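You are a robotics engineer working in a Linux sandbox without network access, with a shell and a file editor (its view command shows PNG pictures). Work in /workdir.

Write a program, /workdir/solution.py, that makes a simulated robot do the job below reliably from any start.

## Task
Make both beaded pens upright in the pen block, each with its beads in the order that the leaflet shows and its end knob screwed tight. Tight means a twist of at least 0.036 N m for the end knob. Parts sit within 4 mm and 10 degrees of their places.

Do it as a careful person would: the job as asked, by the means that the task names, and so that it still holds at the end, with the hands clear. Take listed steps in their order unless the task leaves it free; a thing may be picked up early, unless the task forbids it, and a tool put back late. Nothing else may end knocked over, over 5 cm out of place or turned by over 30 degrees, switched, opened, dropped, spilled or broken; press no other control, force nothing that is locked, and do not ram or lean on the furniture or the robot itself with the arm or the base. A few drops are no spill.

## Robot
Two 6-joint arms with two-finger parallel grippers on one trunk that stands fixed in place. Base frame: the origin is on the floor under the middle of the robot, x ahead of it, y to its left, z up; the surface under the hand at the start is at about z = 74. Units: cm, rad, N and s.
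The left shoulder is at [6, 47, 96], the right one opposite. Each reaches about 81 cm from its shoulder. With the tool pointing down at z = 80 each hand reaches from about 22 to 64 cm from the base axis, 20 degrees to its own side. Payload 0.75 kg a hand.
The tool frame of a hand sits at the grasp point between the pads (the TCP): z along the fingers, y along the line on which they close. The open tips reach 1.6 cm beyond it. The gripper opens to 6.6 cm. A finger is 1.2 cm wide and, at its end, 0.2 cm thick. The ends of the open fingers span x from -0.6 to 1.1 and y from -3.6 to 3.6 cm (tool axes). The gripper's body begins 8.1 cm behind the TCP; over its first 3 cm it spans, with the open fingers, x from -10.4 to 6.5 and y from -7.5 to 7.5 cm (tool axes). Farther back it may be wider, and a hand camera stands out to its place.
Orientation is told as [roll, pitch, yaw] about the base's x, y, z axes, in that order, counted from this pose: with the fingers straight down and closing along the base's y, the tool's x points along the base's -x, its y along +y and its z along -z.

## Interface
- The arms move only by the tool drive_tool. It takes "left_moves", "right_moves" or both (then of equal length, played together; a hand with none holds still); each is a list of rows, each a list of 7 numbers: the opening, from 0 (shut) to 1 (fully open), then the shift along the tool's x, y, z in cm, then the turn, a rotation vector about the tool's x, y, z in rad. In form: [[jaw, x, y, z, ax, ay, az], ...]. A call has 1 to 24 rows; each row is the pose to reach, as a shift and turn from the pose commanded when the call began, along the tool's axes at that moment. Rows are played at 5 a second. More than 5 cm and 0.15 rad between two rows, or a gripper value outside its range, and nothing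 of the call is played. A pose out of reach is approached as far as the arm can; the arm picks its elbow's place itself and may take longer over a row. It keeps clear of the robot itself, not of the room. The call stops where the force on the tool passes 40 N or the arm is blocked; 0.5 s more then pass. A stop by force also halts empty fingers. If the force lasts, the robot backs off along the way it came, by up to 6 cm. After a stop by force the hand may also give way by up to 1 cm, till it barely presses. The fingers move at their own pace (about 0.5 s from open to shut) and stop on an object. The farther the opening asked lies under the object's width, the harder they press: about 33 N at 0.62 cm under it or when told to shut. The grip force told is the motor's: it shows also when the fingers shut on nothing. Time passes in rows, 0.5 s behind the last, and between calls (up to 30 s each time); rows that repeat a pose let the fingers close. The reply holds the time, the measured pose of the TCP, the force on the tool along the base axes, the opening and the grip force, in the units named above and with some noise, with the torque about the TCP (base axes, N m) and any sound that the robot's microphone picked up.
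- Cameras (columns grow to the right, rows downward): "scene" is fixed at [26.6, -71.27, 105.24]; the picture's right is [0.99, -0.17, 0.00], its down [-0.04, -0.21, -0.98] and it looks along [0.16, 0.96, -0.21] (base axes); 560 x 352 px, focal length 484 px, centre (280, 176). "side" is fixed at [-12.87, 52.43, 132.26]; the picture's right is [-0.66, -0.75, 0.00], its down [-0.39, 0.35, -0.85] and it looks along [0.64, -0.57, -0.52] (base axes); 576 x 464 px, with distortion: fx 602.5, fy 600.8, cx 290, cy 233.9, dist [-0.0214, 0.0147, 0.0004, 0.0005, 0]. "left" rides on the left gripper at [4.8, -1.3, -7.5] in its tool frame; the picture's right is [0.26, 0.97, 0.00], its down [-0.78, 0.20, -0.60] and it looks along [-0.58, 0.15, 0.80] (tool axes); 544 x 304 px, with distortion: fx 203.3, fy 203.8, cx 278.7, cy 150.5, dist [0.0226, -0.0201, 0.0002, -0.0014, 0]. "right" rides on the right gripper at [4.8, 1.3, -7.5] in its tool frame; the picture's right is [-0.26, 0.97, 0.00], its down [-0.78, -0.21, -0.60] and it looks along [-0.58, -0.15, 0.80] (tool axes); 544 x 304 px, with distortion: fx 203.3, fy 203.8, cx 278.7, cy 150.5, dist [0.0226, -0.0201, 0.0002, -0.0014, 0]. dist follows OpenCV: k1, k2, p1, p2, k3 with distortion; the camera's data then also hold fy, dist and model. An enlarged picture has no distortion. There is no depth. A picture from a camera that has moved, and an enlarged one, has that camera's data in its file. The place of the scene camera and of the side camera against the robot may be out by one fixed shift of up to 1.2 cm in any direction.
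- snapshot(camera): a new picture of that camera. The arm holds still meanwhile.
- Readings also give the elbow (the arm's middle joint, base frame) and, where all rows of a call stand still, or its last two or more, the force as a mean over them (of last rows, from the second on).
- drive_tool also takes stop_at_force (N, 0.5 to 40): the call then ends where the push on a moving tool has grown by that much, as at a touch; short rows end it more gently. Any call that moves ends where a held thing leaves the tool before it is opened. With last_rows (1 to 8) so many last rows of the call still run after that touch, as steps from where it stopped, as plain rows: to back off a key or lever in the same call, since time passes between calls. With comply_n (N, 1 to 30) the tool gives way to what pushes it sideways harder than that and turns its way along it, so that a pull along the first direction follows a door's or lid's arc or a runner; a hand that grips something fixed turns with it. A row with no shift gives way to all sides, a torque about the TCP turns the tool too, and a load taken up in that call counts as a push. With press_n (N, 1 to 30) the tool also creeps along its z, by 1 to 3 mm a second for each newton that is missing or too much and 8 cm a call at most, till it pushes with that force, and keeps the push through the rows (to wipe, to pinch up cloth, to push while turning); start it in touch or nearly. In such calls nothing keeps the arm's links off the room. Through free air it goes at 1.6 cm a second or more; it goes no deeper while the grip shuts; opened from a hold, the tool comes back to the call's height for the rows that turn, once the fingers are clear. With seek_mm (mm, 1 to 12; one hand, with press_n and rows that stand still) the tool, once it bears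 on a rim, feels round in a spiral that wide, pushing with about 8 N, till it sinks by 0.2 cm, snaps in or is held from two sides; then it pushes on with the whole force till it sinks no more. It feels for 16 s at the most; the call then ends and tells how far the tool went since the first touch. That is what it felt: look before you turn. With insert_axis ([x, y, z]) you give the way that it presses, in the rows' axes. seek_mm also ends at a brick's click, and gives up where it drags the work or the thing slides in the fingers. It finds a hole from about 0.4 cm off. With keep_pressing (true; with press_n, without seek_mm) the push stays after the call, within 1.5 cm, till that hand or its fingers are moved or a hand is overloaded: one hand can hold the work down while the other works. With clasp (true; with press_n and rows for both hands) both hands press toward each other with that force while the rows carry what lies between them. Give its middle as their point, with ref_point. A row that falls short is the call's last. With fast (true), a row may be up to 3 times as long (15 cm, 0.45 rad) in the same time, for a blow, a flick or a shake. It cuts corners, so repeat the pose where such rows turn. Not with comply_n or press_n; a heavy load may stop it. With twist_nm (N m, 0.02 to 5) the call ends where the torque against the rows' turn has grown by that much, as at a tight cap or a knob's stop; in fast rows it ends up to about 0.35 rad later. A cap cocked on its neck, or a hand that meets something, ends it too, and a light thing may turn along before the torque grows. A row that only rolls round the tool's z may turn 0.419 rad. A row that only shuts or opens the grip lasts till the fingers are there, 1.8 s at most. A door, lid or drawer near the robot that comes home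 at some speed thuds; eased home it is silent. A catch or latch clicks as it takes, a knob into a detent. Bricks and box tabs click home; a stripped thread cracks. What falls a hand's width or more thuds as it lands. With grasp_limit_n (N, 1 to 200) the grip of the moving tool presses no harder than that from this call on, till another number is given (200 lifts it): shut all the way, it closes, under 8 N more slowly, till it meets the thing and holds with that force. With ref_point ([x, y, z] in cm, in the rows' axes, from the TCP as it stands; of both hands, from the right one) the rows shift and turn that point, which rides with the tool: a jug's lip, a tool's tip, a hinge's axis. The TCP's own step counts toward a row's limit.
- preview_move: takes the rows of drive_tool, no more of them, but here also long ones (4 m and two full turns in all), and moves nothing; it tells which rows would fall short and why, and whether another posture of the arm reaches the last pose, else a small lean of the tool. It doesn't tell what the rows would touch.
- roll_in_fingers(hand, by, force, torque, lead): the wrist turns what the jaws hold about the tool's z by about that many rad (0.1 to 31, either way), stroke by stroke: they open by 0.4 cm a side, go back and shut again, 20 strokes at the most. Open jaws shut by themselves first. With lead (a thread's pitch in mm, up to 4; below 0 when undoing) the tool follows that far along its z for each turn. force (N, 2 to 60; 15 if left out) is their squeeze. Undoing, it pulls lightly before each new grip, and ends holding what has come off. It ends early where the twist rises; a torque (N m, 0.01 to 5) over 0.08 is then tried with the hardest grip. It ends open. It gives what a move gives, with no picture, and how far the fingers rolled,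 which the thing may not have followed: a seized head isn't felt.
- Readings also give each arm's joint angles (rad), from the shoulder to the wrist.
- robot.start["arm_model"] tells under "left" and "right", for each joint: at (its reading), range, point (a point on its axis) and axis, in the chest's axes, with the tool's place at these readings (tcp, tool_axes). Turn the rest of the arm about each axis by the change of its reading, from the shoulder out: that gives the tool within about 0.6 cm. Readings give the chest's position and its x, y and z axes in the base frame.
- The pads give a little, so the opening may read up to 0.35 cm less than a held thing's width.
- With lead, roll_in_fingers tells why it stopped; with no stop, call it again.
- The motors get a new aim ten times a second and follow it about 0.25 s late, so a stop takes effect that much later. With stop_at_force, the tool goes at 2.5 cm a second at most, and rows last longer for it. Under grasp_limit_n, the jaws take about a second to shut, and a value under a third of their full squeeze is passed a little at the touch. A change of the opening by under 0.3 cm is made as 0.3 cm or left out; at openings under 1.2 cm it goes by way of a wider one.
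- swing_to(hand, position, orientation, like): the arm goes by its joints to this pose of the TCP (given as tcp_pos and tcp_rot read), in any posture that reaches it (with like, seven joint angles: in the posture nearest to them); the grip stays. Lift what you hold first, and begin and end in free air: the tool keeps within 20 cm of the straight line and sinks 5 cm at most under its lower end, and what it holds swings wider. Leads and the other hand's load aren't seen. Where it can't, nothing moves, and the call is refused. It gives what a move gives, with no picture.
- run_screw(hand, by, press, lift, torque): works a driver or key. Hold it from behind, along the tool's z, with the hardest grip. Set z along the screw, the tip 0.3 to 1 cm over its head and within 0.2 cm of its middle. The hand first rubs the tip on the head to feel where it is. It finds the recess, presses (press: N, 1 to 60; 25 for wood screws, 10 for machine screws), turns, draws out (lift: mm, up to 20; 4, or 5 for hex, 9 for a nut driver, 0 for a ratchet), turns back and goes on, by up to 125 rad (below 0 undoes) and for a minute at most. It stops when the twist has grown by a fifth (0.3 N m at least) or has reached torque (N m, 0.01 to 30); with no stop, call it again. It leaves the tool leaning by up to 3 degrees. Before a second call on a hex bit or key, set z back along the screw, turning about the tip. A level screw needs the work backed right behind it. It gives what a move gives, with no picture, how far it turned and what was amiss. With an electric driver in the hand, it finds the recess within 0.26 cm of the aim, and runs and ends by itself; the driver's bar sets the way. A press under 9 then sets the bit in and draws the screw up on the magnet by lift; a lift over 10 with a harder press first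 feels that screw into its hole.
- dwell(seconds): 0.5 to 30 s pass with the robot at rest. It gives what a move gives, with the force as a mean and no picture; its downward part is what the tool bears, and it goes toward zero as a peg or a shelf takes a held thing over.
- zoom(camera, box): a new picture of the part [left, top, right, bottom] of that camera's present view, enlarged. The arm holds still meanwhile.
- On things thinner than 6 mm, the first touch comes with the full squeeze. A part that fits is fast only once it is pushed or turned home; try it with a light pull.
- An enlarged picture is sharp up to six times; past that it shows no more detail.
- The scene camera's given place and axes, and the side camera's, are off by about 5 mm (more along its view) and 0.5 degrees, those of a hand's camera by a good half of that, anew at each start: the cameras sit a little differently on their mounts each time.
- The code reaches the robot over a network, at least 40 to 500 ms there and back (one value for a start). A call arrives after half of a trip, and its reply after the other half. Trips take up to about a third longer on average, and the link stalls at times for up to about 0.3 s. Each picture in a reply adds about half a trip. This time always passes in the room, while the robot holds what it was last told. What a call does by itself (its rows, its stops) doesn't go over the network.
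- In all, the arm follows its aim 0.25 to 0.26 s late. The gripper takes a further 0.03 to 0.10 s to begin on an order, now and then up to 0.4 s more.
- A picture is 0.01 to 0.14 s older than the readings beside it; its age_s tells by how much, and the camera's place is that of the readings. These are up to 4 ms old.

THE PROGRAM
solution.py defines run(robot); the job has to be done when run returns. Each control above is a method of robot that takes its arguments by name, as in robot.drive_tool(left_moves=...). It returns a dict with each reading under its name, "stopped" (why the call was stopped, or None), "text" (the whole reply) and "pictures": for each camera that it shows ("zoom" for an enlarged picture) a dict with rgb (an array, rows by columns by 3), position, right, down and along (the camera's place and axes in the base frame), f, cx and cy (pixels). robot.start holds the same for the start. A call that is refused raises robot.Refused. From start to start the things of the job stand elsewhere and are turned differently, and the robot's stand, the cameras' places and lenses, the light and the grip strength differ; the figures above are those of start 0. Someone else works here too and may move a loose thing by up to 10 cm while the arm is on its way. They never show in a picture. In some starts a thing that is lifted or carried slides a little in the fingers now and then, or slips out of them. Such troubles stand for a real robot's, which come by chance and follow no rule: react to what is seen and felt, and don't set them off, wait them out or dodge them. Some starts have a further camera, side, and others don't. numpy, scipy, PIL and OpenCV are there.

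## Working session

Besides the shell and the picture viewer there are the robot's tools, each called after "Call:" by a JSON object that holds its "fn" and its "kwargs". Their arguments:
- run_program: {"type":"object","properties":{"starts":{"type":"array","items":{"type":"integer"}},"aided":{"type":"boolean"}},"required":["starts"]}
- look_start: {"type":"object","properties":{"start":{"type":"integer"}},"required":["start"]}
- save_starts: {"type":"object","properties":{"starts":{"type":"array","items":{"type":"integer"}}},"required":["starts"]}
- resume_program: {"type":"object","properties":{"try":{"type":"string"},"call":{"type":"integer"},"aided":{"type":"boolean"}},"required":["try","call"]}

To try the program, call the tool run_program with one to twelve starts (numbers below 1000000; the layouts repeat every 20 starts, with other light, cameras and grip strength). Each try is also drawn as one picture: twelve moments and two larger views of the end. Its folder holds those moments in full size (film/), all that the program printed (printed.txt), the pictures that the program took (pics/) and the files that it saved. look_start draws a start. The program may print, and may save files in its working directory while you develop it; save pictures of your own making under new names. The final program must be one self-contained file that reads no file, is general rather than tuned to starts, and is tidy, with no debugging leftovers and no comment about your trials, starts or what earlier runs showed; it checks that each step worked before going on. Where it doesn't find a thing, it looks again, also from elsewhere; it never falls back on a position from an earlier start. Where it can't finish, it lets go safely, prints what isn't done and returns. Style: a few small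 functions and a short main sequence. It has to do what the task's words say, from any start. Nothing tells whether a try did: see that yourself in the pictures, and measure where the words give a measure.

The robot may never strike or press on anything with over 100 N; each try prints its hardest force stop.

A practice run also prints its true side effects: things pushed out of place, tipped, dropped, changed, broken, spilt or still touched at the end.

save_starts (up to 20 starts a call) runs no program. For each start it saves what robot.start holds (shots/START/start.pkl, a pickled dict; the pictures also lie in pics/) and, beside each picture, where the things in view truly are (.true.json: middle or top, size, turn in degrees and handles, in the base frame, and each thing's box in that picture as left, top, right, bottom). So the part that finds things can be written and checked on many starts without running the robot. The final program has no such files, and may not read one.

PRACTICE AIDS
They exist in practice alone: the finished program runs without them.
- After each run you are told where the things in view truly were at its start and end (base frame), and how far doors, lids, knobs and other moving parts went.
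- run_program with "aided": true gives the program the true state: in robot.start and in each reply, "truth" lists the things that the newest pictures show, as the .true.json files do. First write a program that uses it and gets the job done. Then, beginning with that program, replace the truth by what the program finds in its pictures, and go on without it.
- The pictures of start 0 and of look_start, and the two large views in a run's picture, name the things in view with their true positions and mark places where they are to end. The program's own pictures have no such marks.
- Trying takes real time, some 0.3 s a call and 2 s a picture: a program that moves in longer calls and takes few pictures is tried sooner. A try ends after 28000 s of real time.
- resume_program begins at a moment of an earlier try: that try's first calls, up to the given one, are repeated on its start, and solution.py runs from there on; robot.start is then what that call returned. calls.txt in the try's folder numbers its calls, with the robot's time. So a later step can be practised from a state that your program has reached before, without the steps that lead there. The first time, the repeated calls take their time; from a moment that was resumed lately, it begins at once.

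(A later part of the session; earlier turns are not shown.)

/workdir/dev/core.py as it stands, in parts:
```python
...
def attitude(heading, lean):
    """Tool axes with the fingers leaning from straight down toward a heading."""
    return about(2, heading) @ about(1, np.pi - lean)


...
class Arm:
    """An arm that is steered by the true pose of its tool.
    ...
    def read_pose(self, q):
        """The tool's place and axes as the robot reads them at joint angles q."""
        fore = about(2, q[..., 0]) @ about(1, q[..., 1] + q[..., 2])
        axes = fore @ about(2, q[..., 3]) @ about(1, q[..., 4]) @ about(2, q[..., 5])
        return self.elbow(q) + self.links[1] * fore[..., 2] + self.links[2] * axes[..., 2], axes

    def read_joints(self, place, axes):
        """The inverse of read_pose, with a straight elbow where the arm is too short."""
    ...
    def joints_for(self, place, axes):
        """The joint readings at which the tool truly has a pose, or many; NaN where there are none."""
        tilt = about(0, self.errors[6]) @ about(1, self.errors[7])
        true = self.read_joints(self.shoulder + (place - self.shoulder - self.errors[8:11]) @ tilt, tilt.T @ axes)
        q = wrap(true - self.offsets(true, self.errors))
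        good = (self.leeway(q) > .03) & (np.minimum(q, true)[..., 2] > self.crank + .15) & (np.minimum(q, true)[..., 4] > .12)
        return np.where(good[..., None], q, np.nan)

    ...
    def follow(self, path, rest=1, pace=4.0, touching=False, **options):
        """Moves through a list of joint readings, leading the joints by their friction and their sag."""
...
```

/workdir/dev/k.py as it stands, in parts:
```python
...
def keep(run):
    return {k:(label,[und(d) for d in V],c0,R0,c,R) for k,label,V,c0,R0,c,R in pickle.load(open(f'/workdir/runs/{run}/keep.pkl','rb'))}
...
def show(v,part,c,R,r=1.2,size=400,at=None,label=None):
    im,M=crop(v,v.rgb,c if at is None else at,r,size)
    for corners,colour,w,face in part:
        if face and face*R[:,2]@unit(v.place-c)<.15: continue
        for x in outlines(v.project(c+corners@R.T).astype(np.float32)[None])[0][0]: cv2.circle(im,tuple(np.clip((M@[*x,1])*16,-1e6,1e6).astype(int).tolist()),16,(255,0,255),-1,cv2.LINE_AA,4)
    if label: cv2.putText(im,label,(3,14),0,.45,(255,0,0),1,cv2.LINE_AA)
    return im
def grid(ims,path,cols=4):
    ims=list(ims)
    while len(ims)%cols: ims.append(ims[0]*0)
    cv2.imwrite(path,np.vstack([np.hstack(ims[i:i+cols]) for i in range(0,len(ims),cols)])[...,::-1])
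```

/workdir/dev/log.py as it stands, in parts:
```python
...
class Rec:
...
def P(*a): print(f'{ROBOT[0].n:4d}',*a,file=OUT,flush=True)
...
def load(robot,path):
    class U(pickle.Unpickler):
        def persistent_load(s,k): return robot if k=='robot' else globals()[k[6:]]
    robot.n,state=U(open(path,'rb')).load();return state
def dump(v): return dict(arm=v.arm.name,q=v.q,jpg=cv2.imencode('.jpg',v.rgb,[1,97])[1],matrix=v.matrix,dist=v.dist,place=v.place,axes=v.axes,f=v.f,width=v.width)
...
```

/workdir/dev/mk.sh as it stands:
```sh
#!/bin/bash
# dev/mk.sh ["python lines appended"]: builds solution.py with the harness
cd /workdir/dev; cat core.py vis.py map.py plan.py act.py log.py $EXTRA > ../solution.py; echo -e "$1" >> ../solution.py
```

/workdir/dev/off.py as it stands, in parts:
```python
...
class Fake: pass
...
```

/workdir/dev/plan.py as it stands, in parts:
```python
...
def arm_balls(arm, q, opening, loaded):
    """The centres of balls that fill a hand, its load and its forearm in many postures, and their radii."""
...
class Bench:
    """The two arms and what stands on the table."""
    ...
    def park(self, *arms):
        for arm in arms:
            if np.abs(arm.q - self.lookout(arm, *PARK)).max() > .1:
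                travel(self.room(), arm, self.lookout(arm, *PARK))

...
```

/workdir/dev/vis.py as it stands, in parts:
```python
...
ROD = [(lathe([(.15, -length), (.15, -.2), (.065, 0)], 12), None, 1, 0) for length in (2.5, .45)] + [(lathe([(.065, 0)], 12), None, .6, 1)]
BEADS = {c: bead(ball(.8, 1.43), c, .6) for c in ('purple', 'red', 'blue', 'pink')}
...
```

```bash
cd /workdir; sed -n '/== 16/,$p' runs/033_start0/log.txt | cut -c1-150 | grep -v picked
```

```text
 118 == 16 t=228 thread pink pen
 122   #16 purple [43.19 -4.33 74.74] moved [-0.    0.01  0.  ] tilt 0 sc [0.94 0.92] body [0.48 0.44]
 128   grip l [43.05 -4.19 76.14] lean 0.45 w 1.54 F [-1.1  2.   4.3]
 134   #18 held hold [ 0.44 -0.    1.35] was [0.43 0.   1.34] turned 2.6 sc 0.85 w 1.54
 134   #19 hover_over_rod [54.09  8.68 90.96] moved [-0.   -0.    0.02] tilt 0 sc [0.82 0.71]
 139   lowered [0.1  0.23 2.08] mm in 5
 140   pushed [ 0.62 -0.05 -7.46] mm
 142   #21 check_through [54.07  8.69 90.92] moved [ 0.01  0.02 -0.05] tilt 3 sc [0.61]
 143   release purple bead [54.11  8.59 85.1 ] l [53.92  8.76 86.49] lean 0.50 w 1.54 F [ 1.5 -1.9  4.3]
 147   #22 seat [54.13  8.63 83.87] moved [ 0.02  0.04 -0.15] tilt 1 sc [0.47] filled 0.94
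 147 == 17 t=278 thread teal pen
 152   #23 yellow [ 57.38 -14.87  74.76] moved [-0.04 -0.02  0.11] tilt 1 sc [1.11 1.08] body [0.67 0.63]
 158   grip r [ 57.05 -14.59  76.06] lean 0.60 w 1.65 F [-1.1 -1.9  1.2]
 164   #25 held hold [0.4  0.06 1.24] was [0.44 0.   1.28] turned 2.8 sc 1.0 w 1.65
 164   #26 hover_over_rod [54.01  0.66 90.87] moved [ 0.52 -0.46 -0.06] tilt 0 sc [0.62 0.82]
 170   lowered [-0.11 -0.1   1.35] mm in 6
 171   pushed [  0.22   0.08 -10.58] mm
 173   #28 check_through [54.02  0.62 90.89] moved [-0.   -0.    0.01] tilt 4 sc [0.44]
 174   release yellow bead [54.06  0.62 85.06] r [53.77  0.28 86.28] lean 0.66 w 1.65 F [ 0.8 -0.1  4.3]
 178   #29 seat [53.99  0.67 83.99] moved [-0.07  0.05  0.02] tilt 1 sc [0.59] filled 0.97
 178 == 18 t=331 thread pink pen
 182   #30 gold [ 48.63 -12.4   75.84] moved [-0.01  0.    0.02] tilt 1 sc [1.11 1.11] body [0.56 0.6 ]
 189   grip r [ 48.83 -13.1   76.85] lean 0.90 w 1.36 F [-8.3 -3.2  4.1]
 195   #32 held hold [0.54 0.04 1.33] was [0.34 0.   1.2 ] turned 1.9 sc 0.47 w 1.29
 195   #33 hover_over_rod [54.06  8.66 90.92] moved [ 0.43 -0.46 -0.02] tilt 1 sc [0.67 0.8 ]
 200   lowered [-0.33 -0.24  1.99] mm in 5
 201   pushed [ 0.15 -0.37 -6.26] mm
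 203   #35 check_through [54.01  8.76 90.9 ] moved [ 0.   -0.01 -0.02] tilt 0 sc [0.35]
 204   release gold bead [54.04  8.96 86.42] r [53.56  8.48 87.68] lean 0.88 w 1.29 F [1.  1.1 3.7]
 208   #36 seat [54.12  8.73 85.08] moved [ 0.07 -0.24 -0.12] tilt 2 sc [0.58] filled 0.96
 208 == 19 t=383 thread teal pen
 212   #37 blue [ 45.04 -18.49  75.61] moved [ 0.    0.   -0.01] tilt 0 sc [1.05 1.06] body [0.58 0.59]
 218   grip r [ 45.16 -18.88  76.85] lean 0.60 w 1.57 F [-5.8 -3.   3. ]
 224   #39 held hold [0.37 0.06 1.27] was [0.36 0.   1.26] turned 3.9 sc 0.94 w 1.57
 224   #40 hover_over_rod [53.96  0.66 90.89] moved [0. 0. 0.] tilt 0 sc [0.73 0.81]
 230   lowered [-0.42  0.08  4.69] mm in 6
 231   pushed [ 1.01  1.43 -5.02] mm
 233   #42 check_through [54.19  0.67 90.86] moved [ 0.05 -0.06 -0.03] tilt 6 sc [0.51]
 234   release blue bead [54.08  0.59 86.43] r [53.77  0.2  87.66] lean 0.67 w 1.57 F [0.7 0.5 3.3]
 238   #43 seat [54.02  0.74 85.35] moved [-0.06  0.14 -0.09] tilt 1 sc [0.53] filled 0.96
 238 == 20 t=430 thread pink pen
 243   #44 white [41.35  8.86 75.08] moved [0. 0. 0.] tilt 0 sc [0.89 0.87] body [0.45 0.43]
 250   grip l [41.16  8.75 76.34] lean 0.45 w 1.93 F [-3.1  5.1  3. ]
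 256   #46 held hold [0.34 0.   1.22] was [0.36 0.   1.22] turned 2.9 sc 0.56 w 1.93
 256   #47 hover_over_rod [54.06  8.68 90.91] moved [-0.47 -0.44 -0.03] tilt 0 sc [0.87 0.65]
 265   lowered [-0.14  0.06  3.6 ] mm in 9
 266   pushed [ 4.06 -2.83  0.45] mm
 272   #49 held hold [ 0.35 -0.01  1.22] was [0.34 0.   1.22] turned 1.2 sc 0.55 w 1.93
 272   #50 hover_over_rod [53.76  9.04 90.94] moved [-0.01  0.04 -0.  ] tilt 2 sc [0.68 0.61]
 287   lowered [ 0.31 -0.38  3.07] mm in 15
 288   pushed [ 3.69 -2.2   0.17] mm
 294   #52 held hold [ 0.36 -0.01  1.23] was [ 0.35 -0.01  1.22] turned 0.7 sc 0.55 w 1.93
 294   #53 hover_over_rod [53.88  9.04 90.91] moved [0.   0.   0.03] tilt 1 sc [0.79 0.68]
 325   lowered [-0.97 -1.07  2.74] mm in 31
 325 RECOVER <run_path>.Trouble: the white bead does not come to rest over the rod
 331   release white bead [37.61 -0.8  75.18] l [37.67 -0.51 76.42] lean 0.52 w 1.93 F [-6.1  6.9  3.5]
 339   #55 white [37.61 -0.94 75.03] moved [-0.  0.  0.] tilt 0 sc [0.87 0.87] body [0.43 0.45]
 346   grip l [37.35 -0.8  76.31] lean 0.44 w 2.03 F [ 1.8 -4.9  0.2]
 352   #57 held hold [ 0.3  -0.    1.27] was [0.29 0.   1.27] turned 2.8 sc 0.55 w 2.03
 352   #58 hover_over_rod [53.85  9.05 90.96] moved [-0.01 -0.   -0.03] tilt 2 sc [0.8  0.66]
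 356   lowered [ 0.47 -0.09  3.47] mm in 4
 357   pushed [ 3.5  -1.7  -2.94] mm
 363   #60 held hold [ 0.26 -0.3   1.41] was [ 0.3  -0.    1.27] turned 37.3 sc 0.29 w 1.96
 363   #61 hover_over_rod [53.56  9.1  90.93] moved [-0.    0.   -0.01] tilt 3 sc [0.66 0.62]
 363   lowered [ 6.1  -4.22 24.16] mm in 0
 363 RECOVER <run_path>.Trouble: the left arm cannot reach [54.3  9.9 94.6]
 372   release white bead [37.62 -0.75 75.57] l [38.24  0.14 76.55] lean 0.69 w 1.93 F [-3.7  3.5  2.7]
 380   #63 white [36.65 -0.82 75.01] moved [-0.   -0.01 -0.01] tilt 0 sc [0.8  0.81] body [0.38 0.41]
 389   grip l [36.43 -0.67 76.39] lean 0.44 w 2.06 F [-2.8  7.8  1.7]
 395   #65 held hold [0.37 0.   1.35] was [0.37 0.   1.35] turned 2.2 sc 0.56 w 2.06
 395   #66 hover_over_rod [53.59  9.07 90.91] moved [-0.    0.   -0.03] tilt 3 sc [0.8 0.5]
 413   lowered [ 0.04 -0.24  3.82] mm in 18
 414   pushed [-0.68 -0.28 -8.41] mm
 416   #68 check_through [53.86  8.9  90.87] moved [ 0.    0.02 -0.03] tilt 3 sc [0.58]
 417   release white bead [53.98  8.81 87.6 ] l [53.75  8.99 88.96] lean 0.48 w 2.06 F [ 3.  -0.8  4.2]
 421   #69 seat [54.    8.76 86.62] moved [ 0.02 -0.05 -0.03] tilt 1 sc [0.27] filled 0.76
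 421 == 21 t=713 thread teal pen
 425   #70 orange [36.03 11.86 75.01] moved [ 0.   -0.    0.02] tilt 0 sc [0.99 1.03] body [0.52 0.56]
 431   grip l [36.37 12.13 76.3 ] lean 0.60 w 1.96 F [-2.7  1.3  3.1]
 437   #72 held hold [0.21 0.02 1.47] was [0.38 0.   1.31] turned 4.2 sc 0.89 w 1.96
 437   #73 hover_over_rod [53.96  0.66 90.89] moved [-0.   -0.02  0.01] tilt 0 sc [0.74 0.72]
 448   lowered [-0.13 -0.27  4.58] mm in 11
 449   pushed [ 0.77 -0.93 -5.93] mm
 451   #75 check_through [54.06  0.57 90.88] moved [-0.02 -0.03 -0.01] tilt 4 sc [0.41]
 452   release orange bead [54.08  0.68 88.09] l [53.47  1.11 89.37] lean 0.67 w 1.96 F [ 6.  -5.   2.5]
 456   #76 seat [54.05  0.63 87.  ] moved [-0.03 -0.06 -0.13] tilt 1 sc [0.51] filled 0.98
 456 == 22 t=765 thread pink pen
 461   #77 green [52.51 -8.21 74.87] moved [-0.01  0.    0.1 ] tilt 46 sc [0.89 0.85] body [0.49 0.51]
 470   grip r [52.06 -9.04 75.74] lean 0.44 w 1.89 F [-5.3 -3.9  2.4]
 479   release green bead [30.38  1.53 75.14] r [30.22  1.31 76.39] lean 0.40 w 1.89 F [-5.7 -7.5  3.1]
 486   #79 green [30.3   1.55 74.85] moved [-0.01 -0.02  0.1 ] tilt 1 sc [1.11 1.04] body [0.64 0.56]
 493   grip l [30.58  1.66 76.15] lean 0.46 w 1.65 F [-3.2  4.9  3. ]
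 499   #81 held hold [0.34 0.02 1.25] was [0.35 0.   1.27] turned 1.7 sc 0.95 w 1.65
 499   #82 hover_over_rod [54.52  8.46 91.  ] moved [0.   0.   0.02] tilt 2 sc [0.61 0.6 ]
 507   lowered [ 0.28 -0.33  2.2 ] mm in 8
 508   pushed [ 1.51 -1.01 -0.69] mm
 514   #84 held hold [0.35 0.03 1.25] was [0.34 0.02 1.25] turned 1.1 sc 0.96 w 1.65
 514   #85 hover_over_rod [54.09  8.85 90.91] moved [ 0.46 -0.27 -0.02] tilt 1 sc [0.79 0.66]
 520   lowered [-0.18 -0.    1.78] mm in 6
 521   pushed [-0.09  0.74 -9.37] mm
 523   #87 check_through [54.06  8.74 90.9 ] moved [-0.03 -0.05 -0.01] tilt 1 sc [0.58]
 524   release green bead [53.98  8.82 88.95] l [53.8   9.01 90.22] lean 0.48 w 1.65 F [-12.4   9.    0.1]
 528   #88 seat [53.59  9.07 88.32] moved [-0.39  0.25 -0.04] tilt 1 sc [0.67] filled 0.94
 528 == 23 t=890 thread teal pen
 533   #89 gold [ 38.61 -11.99  75.85] moved [ 0.03  0.   -0.04] tilt 0 sc [1.16 0.91] body [0.59 0.46]
 540   grip r [ 38.32 -11.69  77.15] lean 0.60 w 1.29 F [-0.6  1.3 -0.1]
 547   #91 held hold [0.46 0.05 1.34] was [0.42 0.   1.29] turned 0.9 sc 1.13 w 1.29
 547   #92 hover_over_rod [53.91  0.65 90.86] moved [-0.01 -0.01 -0.02] tilt 0 sc [0.63 0.85]
 566   lowered [-0.15 -0.17  4.61] mm in 19
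 567   pushed [  0.98   0.89 -12.93] mm
 569   #94 check_through [53.96  0.68 90.83] moved [ 0.02 -0.04 -0.03] tilt 2 sc [0.52]
 570   release gold bead [53.92  0.71 88.89] r [53.65  0.42 90.25] lean 0.61 w 1.29 F [13.5 14.1 -1.5]
 574   #95 seat [53.93  0.66 88.46] moved [ 0.01 -0.05 -0.1 ] tilt 1 sc [0.62] filled 0.95
 574 == 24 t=954 thread pink pen
 578   #96 red [58.64 -4.88 74.67] moved [ 0. -0. -0.] tilt 0 sc [1.03 1.02] body [0.55 0.54]
 585   grip r [57.91 -5.62 75.57] lean 0.61 w 1.54 F [3.8 2.4 1.2]
 605   release red bead [27.68  1.54 75.58] r [26.98  1.54 76.76] lean 0.35 w 1.54 F [-1.6  1.   6.2]
 614   #98 red [27.69  1.89 74.91] moved [-0.04  0.15 -0.05] tilt 53 sc [0.1  0.43] body [0.1  0.04]
 649 STOP stopped in row 4 (left hand): the arm was blocked (hand on the other arm); the commanded pose is now the measured one
 649 survey None
 649 RECOVER <run_path>.Stopped: the left arm stopped: stopped in row 4 (left hand): the arm was blocked (hand on the other arm); the commanded pose i
 653 END t=1075
```

```bash
cd /workdir; for s in 5 8; do sed -n '/== 16/,/== 26/p' runs/033_start$s/log.txt | grep -E 'lowered|pushed|RECOV|==' | cut -c1-70 | tr -s ' ' | paste -sd' ' | sed 's/== /\n/g';  sed -n '/== 26/,$p' runs/033_start$s/log.txt | cut -c1-150 | head -42; done
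```

```text
 112 
16 t=232 thread pink pen  138 lowered [-0.07 -0.11 3.86] mm in 7  139 pushed [ 0.44 0.19 -6.98] mm  146 
17 t=298 thread teal pen  167 lowered [-0.26 -0.12 1.9 ] mm in 4  168 pushed [ 0.4 0.71 -7.49] mm  175 
18 t=354 thread pink pen  212 lowered [-0.05 0.24 2.42] mm in 21  213 pushed [ 0.22 0.91 -8.48] mm  220 
19 t=424 thread teal pen  242 lowered [0.22 0.23 4.63] mm in 5  243 pushed [ 0.03 0.59 -11.12] mm  250 
20 t=477 thread pink pen  283 lowered [0.3 0.25 2.88] mm in 17  284 pushed [-0.13 1.23 -5.95] mm  291 
21 t=545 thread teal pen  313 lowered [ 0.01 -0.35 3.97] mm in 4  314 pushed [ 0.42 0.28 -9.86] mm  321 
22 t=602 thread pink pen  346 lowered [0.22 0.14 3.88] mm in 9  347 pushed [0.4 3.13 0.32] mm  358 lowered [0.33 0.27 2.68] mm in 5  359 pushed [3.08 2.1 0.09] mm  376 lowered [0.03 0.23 2.1 ] mm in 11  377 pushed [2.87 2.52 0.6 ] mm  378 RECOVER <run_path>.Trouble: the green bead does not go onto the r  411 lowered [ 0.42 -0.27 3.19] mm in 7  412 pushed [ 2.03 2.22 -0.08] mm  425 lowered [-0.3 0.15 4.7 ] mm in 7  426 pushed [ -0.63 -0.04 -10.88] mm  433 
23 t=800 thread teal pen  457 lowered [0.21 0.39 3.34] mm in 8  458 pushed [ 0.85 0.91 -7.16] mm  465 
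24 t=854 thread pink pen  495 lowered [-0.45 0.03 1.96] mm in 9  496 pushed [ 0.17 1.05 -9.24] mm  503 
25 t=916 thread teal pen  528 lowered [-0.25 0.38 1.61] mm in 6  529 pushed [-0.1 -0.05 -7.93] mm  536 
26 t=968 close pink pen
 536 == 26 t=968 close pink pen
 536   holder left None
 540   #100 knob [36.46 -8.34 74.72] moved [ 0.18  0.06 -0.12] tilt 0 sc [0.73 0.76] body [0.26 0.22]
 547   grip r [35.65 -8.24 75.93] lean 0.76 w 1.15 F [-2.9 -7.9  4.7]
 548   picked knob [0.23 0.   1.44]
 556   release knob [28.1   4.04 74.83] r [28.52  3.34 76.04] lean 0.75 w 1.15 F [-0.3 -0.9  3. ]
 562   #102 knob [28.13  4.04 74.75] moved [0.02 0.   0.11] tilt 1 sc [0.87 0.77] body [0.24 0.24]
 571   grip r [28.16  4.19 76.  ] lean 0.01 w 1.18 F [-1.3 -2.8 -0.2]
 572   picked knob [-0.13  0.    1.25]
 586   grip l [42.04 -6.16 81.47] lean 1.35 w 1.05 F [-2.6  2.9  4. ]
 586   #104 fit [42.55 -6.54 82.77] moved [-0.17  0.31  0.02] tilt 3 sc [0.85 0.77]
 587   #106 held hold [-1.47  0.04  0.27] was [-1.41  0.    0.32] turned 0.2 sc 1.04 w 1.05
 592   #107 held hold [-0.06 -0.01  1.28] was [-0.13  0.    1.25] turned 1.8 sc 0.76 w 1.18
 592   #108 hover_over_rod [42.47 -6.35 90.96] moved [ 0.   -0.   -0.15] tilt 1 sc [0.82 0.84]
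 618   lowered [0.01 0.11 2.97] mm in 26
 619   pushed [ 2.01  2.72 -2.35] mm
 621   roll False q5 2.69 [43.1  -6.53 92.21] [42.54 -6.54 82.81] w 1.15
 622 SOUND thud
 629   grip r [42.59 -6.06 92.71] lean 0.03 w 0.0 F [1.4 3.9 0.9]
 629 RECOVER <run_path>.Trouble: the knob is no longer on the rod
 633   release pink pen [42.65 -6.59 82.77] l [42.16 -6.22 81.43] lean 1.35 w 1.05 F [-0.9 -0.1  1.1]
 636   #110 check_standing [42.44 -6.58 82.83] moved [-0.21  0.01  0.06] tilt 1 sc [1.]
 636   holder left None
 642   #111 knob [27.92  4.27 74.84] moved [-0.11  0.27  0.16] tilt 0 sc [0.04 0.04] body [0.02 0.02]
 692 survey 24
 697   #113 knob [61.72 20.36 74.83] moved [ 0.01  0.03 -0.02] tilt 86 sc [0.32 0.42] body [0.12 0.13]
 707   grip l [61.16 20.1  75.89] lean 0.62 w 0.0 F [ 2.3 -1.3 -1.4]
 707   picked knob [-1.44  0.03  0.31]
 707 RECOVER <run_path>.Trouble: the fingers did not close on the knob
 711   holder left None
 715   #115 knob [63.27 20.26 74.84] moved [0.02 0.01 0.01] tilt 78 sc [0.32 0.41] body [0.11 0.13]
 715 RECOVER <run_path>.Trouble: there is no way to take the knob upright
 719   holder left None
 723   #117 knob [63.71 20.57 74.27] moved [ 0.01  0.03 -0.03] tilt 90 sc [0.49 0.37] body [0.14 0.13]
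 772 survey 24
 776   #119 knob [ 64.38 -20.1   74.92] moved [-0.05 -0.04  0.01] tilt 40 sc [0.43 0.43] body [0.13 0.16]
 782   grip r [ 63.81 -20.74  75.87] lean 0.60 w 0.0 F [-1.6 -1.4  3.2]
 782   picked knob [-0.06 -0.01  1.28]
 782 RECOVER <run_path>.Trouble: the fingers did not close on the knob
 786 END t=1440
 112 
16 t=237 thread pink pen  134 lowered [ 0.24 -0.13 3.6 ] mm in 4  135 pushed [ 0.25 -0.15 -8.92] mm  142 
17 t=297 thread teal pen  164 lowered [-0.41 0.12 3.26] mm in 5  165 pushed [-0.9 0.09 -8.39] mm  172 
18 t=349 thread pink pen  199 lowered [ 0.45 -0.11 1.69] mm in 9  200 pushed [ 1.87 1.36 -8.28] mm  207 
19 t=416 thread teal pen  230 lowered [0.12 0.37 3.12] mm in 5  231 pushed [ 0.47 0.23 -7.64] mm  238 
20 t=474 thread pink pen  260 lowered [ 0.24 -0.06 3.06] mm in 6  261 pushed [ -0.14 -0.74 -10.6 ] mm  268 
21 t=527 thread teal pen  295 lowered [-0.21 0.29 2.7 ] mm in 9  296 pushed [ 0.2 0.42 -8.14] mm  303 
22 t=590 thread pink pen  324 lowered [0.18 0.02 2.94] mm in 5  325 pushed [ 0.53 0.22 -8.02] mm  332 
23 t=641 thread teal pen  359 lowered [0.14 0.02 3.24] mm in 10  360 pushed [ 2.12 3.3 -0.54] mm  383 lowered [ 0.24 -0.27 2.69] mm in 17  384 pushed [ 0.87 0.56 -8.63] mm  391 
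24 t=742 thread pink pen  412 lowered [0.25 0.41 3.47] mm in 4  413 pushed [ 0.33 0.04 -10.04] mm  420 
25 t=798 thread teal pen  443 lowered [0.19 0.32 2.03] mm in 5  444 pushed [ 0.77 1.59 -6.54] mm  451 
26 t=846 close pink pen
 451 == 26 t=846 close pink pen
 451   holder left None
 455   #89 knob [ 46.25 -20.41  74.67] moved [-0.01  0.15 -0.09] tilt 0 sc [0.53 0.74] body [0.16 0.19]
 465   grip r [ 46.29 -20.4   76.1 ] lean 0.01 w 1.18 F [-2.7 -2.4 -0.8]
 466   picked knob [-0.02  0.    1.44]
 478   grip l [ 36.15 -11.23  81.31] lean 1.34 w 1.07 F [-3.7  6.2  4.2]
 478   #91 fit [ 36.51 -11.96  82.66] moved [ 0.3  -0.11 -0.05] tilt 3 sc [0.97 0.73]
 479   #93 held hold [-1.57  0.01  0.39] was [-1.5   0.    0.46] turned 1.9 sc 0.94 w 1.07
 484   #94 held hold [-0.65 -0.15  2.42] was [-0.02  0.    1.44] turned 30.9 sc 0.71 w 1.18
 484   #95 hover_over_rod [ 36.44 -12.35  90.93] moved [ 0.   -0.    0.04] tilt 1 sc [0.84 0.84]
 517   lowered [-0.05 -0.72  3.33] mm in 33
 517 RECOVER <run_path>.Trouble: the knob does not come to rest over the rod
 518 END t=957
```

```bash
cd /workdir; cat > /tmp/a.py <<'E'
exec(open('/workdir/dev/k.py').read())
ims=[]
for run,k,n in (('033_start8',89,'knob'),('033_start8',94,'knob'),('033_start8',95,'rod'),('033_start5',107,'knob'),('033_start5',108,'rod'),('033_start0',46,'white'),('033_start0',47,'rod'),('033_start0',60,'white')):
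    l,V,c0,R0,c,R=keep(run)[k]
    for v in V: im=show(v,BEADS.get(n,ROD),c,R,1.3,400,label=f'{run} {k}');ims.append((255*(im/255.)**.7).astype(np.uint8))
grid(ims,'/workdir/v/a.jpg',4)
E
dev/py /tmp/a.py; sed -n 600,655p runs/033_start0/calls.txt | cut -c1-60 | paste -sd' '; head -c 900 shots/0/pics/000_side.true.json
```

```text
600 1002.0 s drive_tool 601 1002.8 s drive_tool 602 1003.6 s drive_tool 603 1004.4 s drive_tool 604 1005.2 s drive_tool 605 1006.0 s drive_tool 606 1007.0 s drive_tool 607 1007.7 s drive_tool 608 1008.6 s drive_tool 609 1009.4 s drive_tool 610 1012.5 s drive_tool 611 1012.6 s zoom 612 1013.4 s drive_tool 613 1014.9 s drive_tool 614 1014.9 s zoom 615 1017.2 s drive_tool 616 1019.3 s drive_tool 617 1019.4 s snapshot 618 1020.3 s drive_tool 619 1023.3 s drive_tool 620 1023.4 s snapshot 621 1024.2 s drive_tool 622 1026.3 s drive_tool 623 1026.3 s snapshot 624 1027.2 s drive_tool 625 1030.0 s drive_tool 626 1030.1 s snapshot 627 1031.0 s drive_tool 628 1034.2 s drive_tool 629 1034.3 s snapshot 630 1036.2 s drive_tool 631 1037.8 s drive_tool 632 1037.8 s snapshot 633 1038.7 s drive_tool 634 1042.9 s drive_tool 635 1043.0 s snapshot 636 1045.5 s drive_tool 637 1049.5 s drive_tool 638 1049.6 s snapshot 639 1050.4 s drive_tool 640 1052.8 s drive_tool 641 1052.9 s snapshot 642 1055.6 s drive_tool 643 1059.0 s drive_tool 644 1059.1 s snapshot 645 1060.0 s drive_tool 646 1063.6 s drive_tool 647 1063.7 s snapshot 648 1068.1 s drive_tool 649 1069.4 s drive_tool 650 1070.2 s drive_tool 651 1071.2 s drive_tool 652 1074.2 s drive_tool 653 1075.2 s drive_tool
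{"time_s": 0.0, "things": [{"name": "pen block", "centre": [53.7, 4.7, 75.9], "size": [14.0, 6.6, 3.8], "yaw": 89.0, "tilt": 0, "foot_top_z": [74.0, 77.8], "box": [184, 235, 278, 303]}, {"name": "round bead", "centre": [42.9, -4.3, 74.7], "size": [1.7, 1.7, 1.4], "yaw": -89.0, "tilt": 0, "foot_top_z": [74.0, 75.4], "box": [314, 276, 324, 286]}, {"name": "spacer bead", "centre": [38.3, -11.9, 75.8], "size": [1.5, 1.5, 1.0], "yaw": -93.0, "tilt": 0, "foot_top_z": [75.3, 76.3], "box": [368, 265, 377, 274]}, {"name": "large bead", "centre": [41.1, 8.9, 75.0], "size": [2.2, 2.2, 1.9], "yaw": 41.0, "tilt": 0, "foot_top_z": [74.0, 75.9], "box": [255, 313, 269, 328]}, {"name": "faceted bead", "centre": [52.2, -8.2, 74.9], "size": [1.7, 2.0, 1.5], "yaw": 163.0, "tilt": 133, "foot_top_z": [73.4, 76.3], "box": [292, 242, 303, 254]}, {"name": "round bead", "centre": [58.3, -4.9, 74.7], "size": [1.7,
```

View /workdir/v/a.jpg

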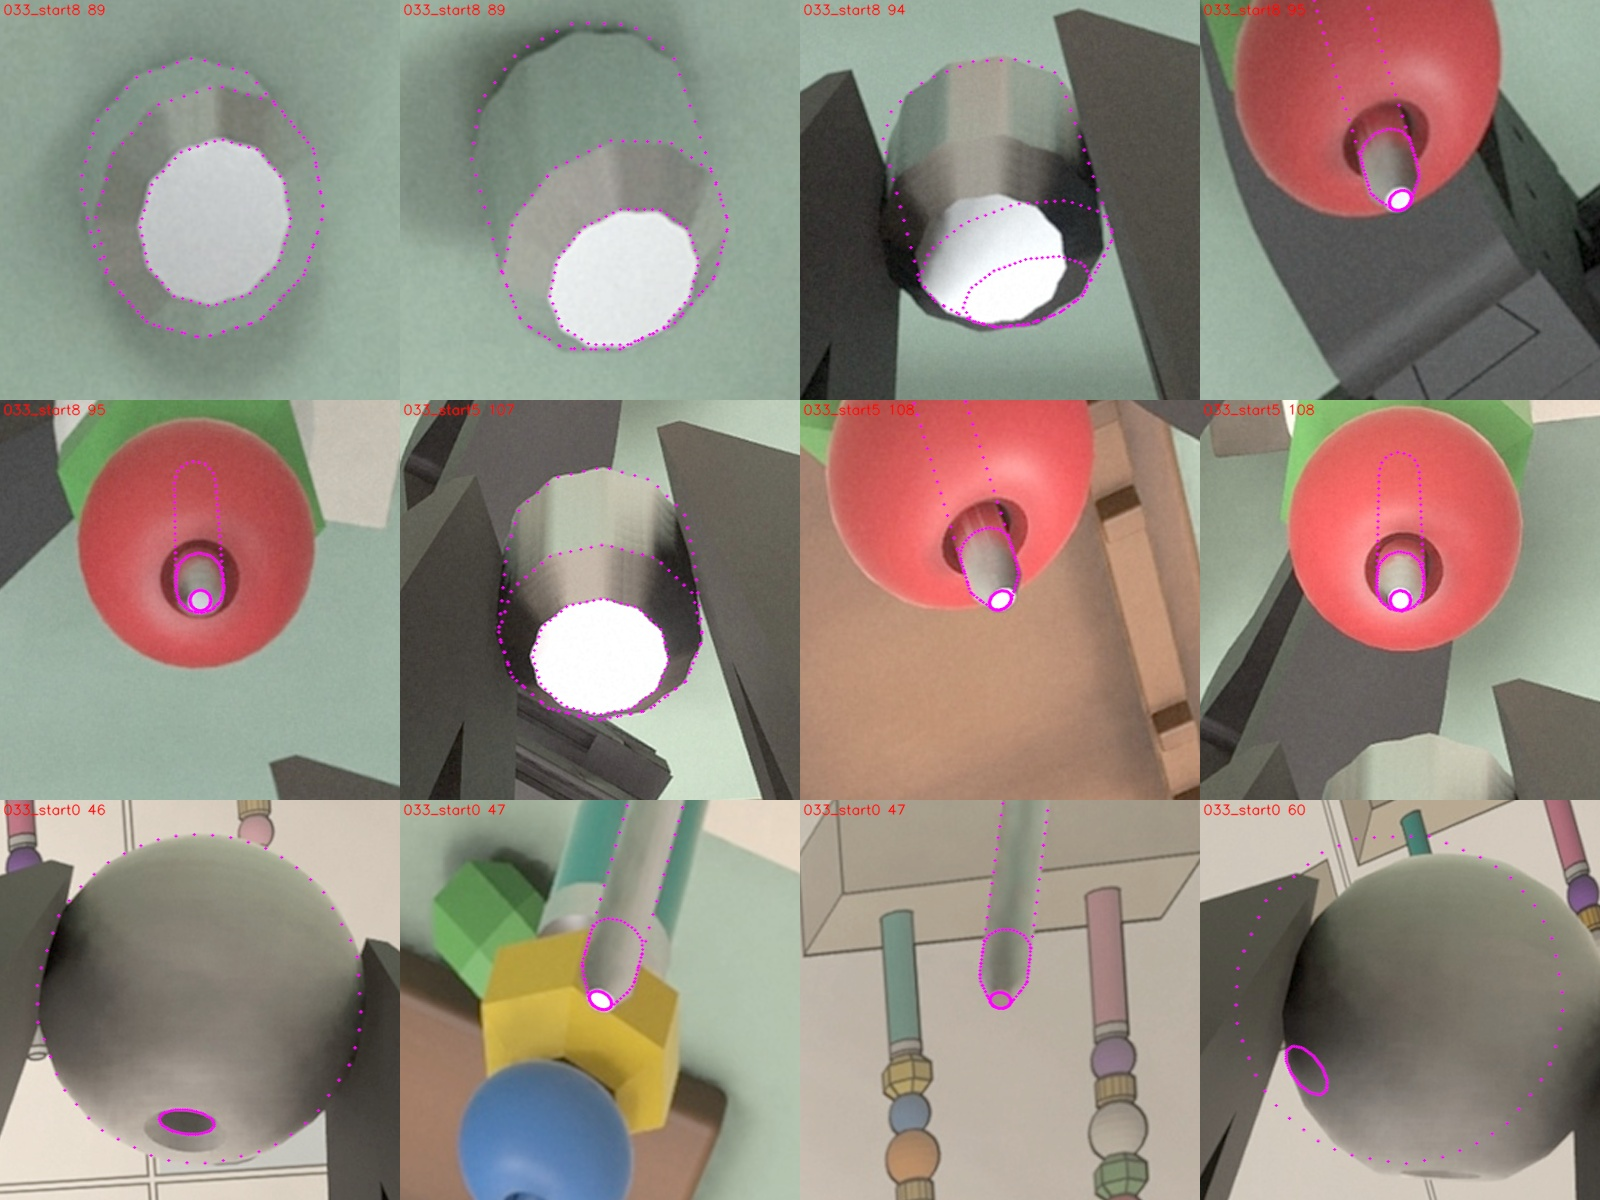

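View /workdir/runs/033_start0/film.png

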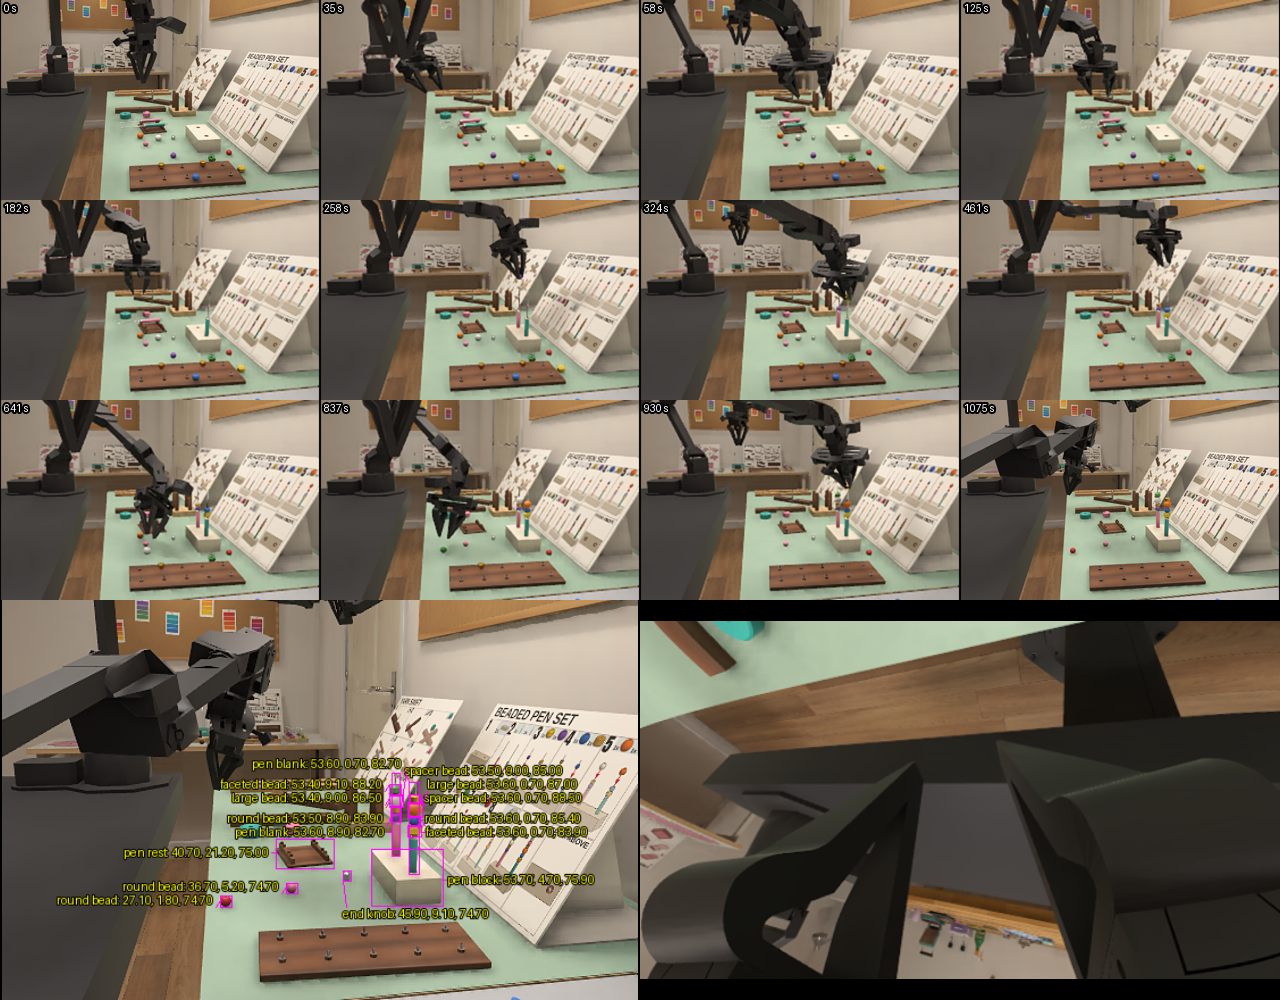

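```bash
cd /workdir; cat > dev/x_prev.py <<'E'

def run(robot):
    robot=ROBOT[0]=Rec(robot);B=Bench(robot);D=[]
    arm=B.arms[0];B.park(B.arms[1]);first=0
    for y in (0,18):
      for heading in (0,-1.5,1.2,-2.6):
        for lean in (-.4,0,.5,1.2):
            R=attitude(heading,lean);q=arm.joints_for(np.array([42.,y,99]),R)
            if np.isnan(q).any(): continue
            arm.follow([q])
            for z in (76,84,92):
                xs=np.arange(42,19,-1.);p,A=arm.read_pose(arm.aim);goals=np.c_[xs,0*xs+y,0*xs+z]
                rows=[[1,*map(float,A.T@(g-p)),0,0,0] for g in goals]
                r=robot.preview_move(left_moves=rows)
                if first<3: P({k:v for k,v in r.items() if k!='pictures'});first+=1
                D.append((goals,A,r['text']))
    pickle.dump(D,open('prev.pkl','wb'))
E
EXTRA=x_prev.py dev/mk.sh
```

```text
(no output)
```

Call:
{"fn": "run_program", "kwargs": {"starts": [0]}}

```text
start 0: the program ran to its end; ended at 71 s after 89 calls; force stops 0; side effects: none; picture: runs/034_start0/film.png
truly, at the start (base frame, cm): pen block middle [53.7, 4.7, 75.9], turned 89.0 degrees; round bead middle [42.9, -4.3, 74.7], turned -89.0 degrees; spacer bead middle [38.3, -11.9, 75.8], turned -93.0 degrees; large bead middle [41.1, 8.9, 75.0], turned 41.0 degrees; faceted bead middle [52.2, -8.2, 74.9], turned 163.0 degrees; round bead middle [58.3, -4.9, 74.7], turned -77.0 degrees; pen blank middle [37.4, 23.5, 76.2], turned -84.0 degrees; faceted bead middle [57.0, -14.8, 74.7], turned 14.0 degrees; round bead middle [44.7, -18.4, 75.6], turned 156.0 degrees; large bead middle [35.8, 11.9, 75.0], turned -59.0 degrees; spacer bead middle [48.3, -12.3, 75.8], turned -93.0 degrees; round bead middle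 [36.7, 5.2, 74.7], turned -139.0 degrees; pen blank middle [38.0, 18.0, 76.2], turned -84.0 degrees; end knob middle [54.0, 16.0, 74.7], turned 14.0 degrees; end knob middle [45.9, 9.1, 74.7], turned -143.0 degrees; spindle knob middle [40.9, 36.5, 75.1], turned -90.0 degrees
truly, at the end (base frame, cm): pen block middle [53.7, 4.7, 75.9], turned 89.0 degrees; round bead middle [42.9, -4.3, 74.7], turned -89.0 degrees; spacer bead middle [38.3, -11.9, 75.8], turned -93.0 degrees; large bead middle [41.1, 8.9, 75.0], turned 41.0 degrees; faceted bead middle [52.2, -8.2, 74.9], turned 163.0 degrees; round bead middle [58.3, -4.9, 74.7], turned -77.0 degrees; pen blank middle [37.4, 23.5, 76.2], turned -84.0 degrees; faceted bead middle [57.0, -14.8, 74.7], turned 14.0 degrees; round bead middle [44.7, -18.4, 75.6], turned 156.0 degrees; large bead middle [35.8, 11.9, 75.0], turned -59.0 degrees; spacer bead middle [48.3, -12.3, 75.8], turned -93.0 degrees; round bead middle [36.7, 5.2, 74.7], turned -139.0 degrees; pen blank middle [38.0, 18.0, 76.2], turned -84.0 degrees; end knob middle [54.0, 16.0, 74.7], turned 14.0 degrees; end knob middle [45.9, 9.1, 74.7], turned -143.0 degrees; pen rest middle [40.8, 21.1, 75.0], turned -84.0 degrees
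```

```bash
cd /workdir; cut -c1-900 runs/034_start0/log.txt; python -c "
import pickle
for g,A,t in pickle.load(open('runs/034_start0/prev.pkl','rb'))[3:9]: print(g[0],t[:500])"
```

```text
   3 {'stopped': None, 'text': "left hand would fall short: row 17, 18, 19, 20, 21, 22, 23 (row 17: the arm would meet the robot's body; short by 1.0 cm and 0.0 rad; no clear posture reaches the last pose from here)", 'left hand would fall short': "row 17, 18, 19, 20, 21, 22, 23 (row 17: the arm would meet the robot's body; short by 1.0 cm and 0.0 rad; no clear posture reaches the last pose from here)"}
   4 {'stopped': None, 'text': 'every row is in reach', 'every row is in reach': ''}
   5 {'stopped': None, 'text': 'every row is in reach', 'every row is in reach': ''}
[42.  0. 76.] left hand would fall short: row 5, 6, 7, 8, 9, 10, 11, 12, 13, 14, 15, 16, 17, 18, 19, 20, 21, 22, 23 (row 5: the arm would meet the robot's body; short by 0.6 cm and 0.0 rad; no clear posture reaches the last pose from here)
[42.  0. 84.] left hand would fall short: row 16, 17, 18, 19, 20, 21, 22, 23 (row 16: the arm would meet the robot's body; short by 1.0 cm and 0.0 rad; no clear posture reaches the last pose from here; it does with the tool turned by [0.0, 0.262, -0.017] rad about the base axes)
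[42.  0. 92.] every row is in reach
[42.  0. 76.] left hand would fall short: row 18, 19, 20, 21, 22, 23 (row 18: the arm would meet the robot's body; short by 0.4 cm and 0.0 rad; no clear posture reaches the last pose from here)
[42.  0. 84.] left hand would fall short: row 23 (row 23: the arm would meet the robot's body; short by 1.2 cm and 0.0 rad; no clear posture reaches the last pose from here; it does with the tool turned by [-0.035, 0.454, -0.262] rad about the base axes)
[42.  0. 92.] every row is in reach
```

```bash
cd /workdir; cat > /tmp/a.py <<'E'
exec(open('/workdir/dev/k.py').read())
import re
r=Fake();r.start=pickle.load(open(f'shots/0/start.pkl','rb'));arm=Arm(r,'left')
C=[]
for g,A,t in pickle.load(open('runs/034_start0/prev.pkl','rb')):
    m=re.search(r'\(row (\d+): ([^;]*)',t)
    k=int(m.group(1))-1 if m else 22
    q=arm.read_joints(g[k],A);pts,rad=arm_balls(arm,q[None],6.6,False);pts=pts[0]
    # most-forward x of a body face that this posture would touch, for several body tops
    xs=[np.min(pts[:,0]-np.sqrt(np.maximum(rad**2-np.maximum(pts[:,2]-top,0)**2,0))+1e3*(pts[:,2]-rad>top)) for top in (84,87,90,93)]
    print(g[k],A[:,2].round(1),A[:,0].round(1),m.group(2)[-14:] if m else '-',np.array(xs).clip(0,99).round(1))
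E
dev/py /tmp/a.py
```

```text
[26.  0. 76.] [ 0.5  0.  -0.9] [-0.9  0.  -0.5] e robot's body [15.7 15.5 13.7 12. ]
[20.  0. 84.] [ 0.5  0.  -0.9] [-0.9  0.  -0.5] - [18.  14.5  9.7  9.7]
[20.  0. 92.] [ 0.5  0.  -0.9] [-0.9  0.  -0.5] - [99.  99.  99.  16.8]
[38.  0. 76.] [ 0.9 -0.  -0.4] [-0.4 -0.  -0.9] e robot's body [13.3 13.3 13.3 12.7]
[27.  0. 84.] [ 0.9 -0.  -0.4] [-0.4 -0.  -0.9] e robot's body [15.3  7.5  2.7  2.3]
[20.  0. 92.] [ 0.9 -0.  -0.4] [-0.4 -0.  -0.9] - [99.  99.   8.4  5.8]
[25.  0. 76.] [ 0.1 -0.5 -0.9] [-0.1  0.9 -0.5] e robot's body [16.4 16.4 16.4 16.4]
[20.  0. 84.] [ 0.1 -0.5 -0.9] [-0.1  0.9 -0.5] e robot's body [15.6 14.  12.1 11.4]
[20.  0. 92.] [ 0.1 -0.5 -0.9] [-0.1  0.9 -0.5] - [99. 99. 99. 15.]
[25.  0. 76.] [ 0.1 -0.9 -0.3] [-0.   0.3 -0.9] e robot's body [16.2 16.2 16.2 16.2]
[23.  0. 84.] [ 0.1 -0.9 -0.3] [-0.   0.3 -0.9] e robot's body [15.3 14.2 14.2 14.2]
[20.  0. 92.] [ 0.1 -0.9 -0.3] [-0.   0.3 -0.9] - [99.  99.  15.9 11.4]
[22.  0. 76.] [-0.1 -0.4 -0.9] [-0.3 -0.9  0.4] e robot's body [15.9 15.3 15.3 15.3]
[20.  0. 84.] [-0.1 -0.4 -0.9] [-0.3 -0.9  0.4] e robot's body [16.  15.3 14.6 13.4]
[20.  0. 92.] [-0.1 -0.4 -0.9] [-0.3 -0.9  0.4] - [99.  99.  99.  15.7]
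[20. 18. 76.] [-0.4 -0.  -0.9] [-0.9  0.   0.4] - [17.7 16.8 16.8 16.8]
[20. 18. 84.] [-0.4 -0.  -0.9] [-0.9  0.   0.4] - [18.7 18.7 18.7 16.9]
[20. 18. 92.] [-0.4 -0.  -0.9] [-0.9  0.   0.4] - [99.  99.  99.  18.7]
[22. 18. 76.] [ 0. -0. -1.] [-1.  0. -0.] e robot's body [15.1 15.1 15.1 15.1]
[20. 18. 84.] [ 0. -0. -1.] [-1.  0. -0.] - [18.7 17.4 16.4 13.1]
[20. 18. 92.] [ 0. -0. -1.] [-1.  0. -0.] - [99.  99.  99.  18.2]
[26. 18. 76.] [ 0.5 -0.  -0.9] [-0.9 -0.  -0.5] e robot's body [15.7 15.2 13.4 11.7]
[20. 18. 84.] [ 0.5 -0.  -0.9] [-0.9 -0.  -0.5] - [17.9 14.4  9.7  9.7]
[20. 18. 92.] [ 0.5 -0.  -0.9] [-0.9 -0.  -0.5] - [99.  99.  99.  16.7]
[37. 18. 76.] [ 0.9 -0.  -0.4] [-0.4  0.  -0.9] e robot's body [12.3 12.3 12.3 12.3]
[27. 18. 84.] [ 0.9 -0.  -0.4] [-0.4  0.  -0.9] e robot's body [15.3  8.   2.9  2.3]
[20. 18. 92.] [ 0.9 -0.  -0.4] [-0.4  0.  -0.9] - [99.  99.   8.4  6.1]
[24. 18. 76.] [-0.   0.4 -0.9] [-0.1  0.9  0.4] e robot's body [16.5 16.3 16.3 16.3]
[20. 18. 84.] [-0.   0.4 -0.9] [-0.1  0.9  0.4] e robot's body [16.  14.9 14.2 12.3]
[20. 18. 92.] [-0.   0.4 -0.9] [-0.1  0.9  0.4] - [99.  99.  99.  15.6]
[24. 18. 76.] [ 0. -0. -1.] [-0.1  1.  -0. ] e robot's body [16.4 15.8 15.8 15.8]
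[20. 18. 84.] [ 0. -0. -1.] [-0.1  1.  -0. ] e robot's body [15.9 14.8 13.9 11.8]
[20. 18. 92.] [ 0. -0. -1.] [-0.1  1.  -0. ] - [99.  99.  99.  15.5]
[25. 18. 76.] [ 0.  -0.5 -0.9] [-0.1  0.9 -0.5] e robot's body [16.5 16.5 16.5 16.5]
[21. 18. 84.] [ 0.  -0.5 -0.9] [-0.1  0.9 -0.5] e robot's body [16.6 15.  13.2 12.5]
[20. 18. 92.] [ 0.  -0.5 -0.9] [-0.1  0.9 -0.5] - [99. 99. 99. 15.]
[31. 18. 76.] [ 0.1 -0.9 -0.4] [-0.   0.4 -0.9]  the shoulder) [22.3 22.3 22.3 22.3]
[22. 18. 84.] [ 0.1 -0.9 -0.4] [-0.   0.4 -0.9]  the shoulder) [15.7 13.3 13.3 13.3]
[20. 18. 92.] [ 0.1 -0.9 -0.4] [-0.   0.4 -0.9] - [99.  99.  16.  11.6]
[23. 18. 76.] [-0.2 -0.4 -0.9] [-0.3 -0.9  0.4] e robot's body [17.  16.4 16.4 16.4]
[21. 18. 84.] [-0.2 -0.4 -0.9] [-0.3 -0.9  0.4] e robot's body [17.  16.3 15.6 14.4]
[20. 18. 92.] [-0.2 -0.4 -0.9] [-0.3 -0.9  0.4] - [99.  99.  99.  15.7]
[23. 18. 76.] [-0.  0. -1.] [-0.4 -0.9  0. ] e robot's body [15.7 14.9 14.9 14.9]
[20. 18. 84.] [-0.  0. -1.] [-0.4 -0.9  0. ] e robot's body [15.9 14.6 13.7 12. ]
[20. 18. 92.] [-0.  0. -1.] [-0.4 -0.9  0. ] - [99.  99.  99.  15.5]
[26. 18. 76.] [ 0.2  0.4 -0.9] [-0.3 -0.8 -0.5] e robot's body [16.3 16.3 16.3 16.3]
[21. 18. 84.] [ 0.2  0.4 -0.9] [-0.3 -0.8 -0.5] e robot's body [16.4 14.2 12.2 11.3]
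[20. 18. 92.] [ 0.2  0.4 -0.9] [-0.3 -0.8 -0.5] - [99.  99.  99.  14.7]
[42. 18. 76.] [ 0.3  0.9 -0.4] [-0.1 -0.3 -0.9]  the shoulder) [29.1 26.8 24.7 22.8]
[24. 18. 84.] [ 0.3  0.9 -0.4] [-0.1 -0.3 -0.9] e robot's body [16.  13.  12.9 12.4]
[20. 18. 92.] [ 0.3  0.9 -0.4] [-0.1 -0.3 -0.9] - [99.  99.  13.4  9.3]
[31. 18. 76.] [ 0.3  0.2 -0.9] [0.8 0.5 0.4] e robot's body [17.9 17.9 17.9 17.9]
[20. 18. 84.] [ 0.3  0.2 -0.9] [0.8 0.5 0.4] - [16.9 13.9  6.9  6.9]
[20. 18. 92.] [ 0.3  0.2 -0.9] [0.8 0.5 0.4] - [99.  99.  99.  15.9]
[22. 18. 76.] [-0. -0. -1.] [ 0.9  0.5 -0. ] e robot's body [12.7 11.8 11.8 11.8]
[20. 18. 84.] [-0. -0. -1.] [ 0.9  0.5 -0. ] - [17.4 16.  14.9 10. ]
[20. 18. 92.] [-0. -0. -1.] [ 0.9  0.5 -0. ] - [99.  99.  99.  16.9]
[20. 18. 76.] [-0.4 -0.3 -0.9] [ 0.8  0.4 -0.5] e robot's body [17.4 15.5 14.8 14.8]
[20. 18. 84.] [-0.4 -0.3 -0.9] [ 0.8  0.4 -0.5] - [17.5 17.4 17.4 17.4]
[20. 18. 92.] [-0.4 -0.3 -0.9] [ 0.8  0.4 -0.5] - [99.  99.  99.  17.4]
[42. 18. 76.] [-0.8 -0.5 -0.4] [ 0.3  0.2 -0.9]  the shoulder) [38.9 38.9 38.9 36.1]
[20. 18. 84.] [-0.8 -0.5 -0.4] [ 0.3  0.2 -0.9] e robot's body [16.9 16.9 16.9 16.9]
[20. 18. 92.] [-0.8 -0.5 -0.4] [ 0.3  0.2 -0.9] - [99.  99.  25.7 16.9]
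```

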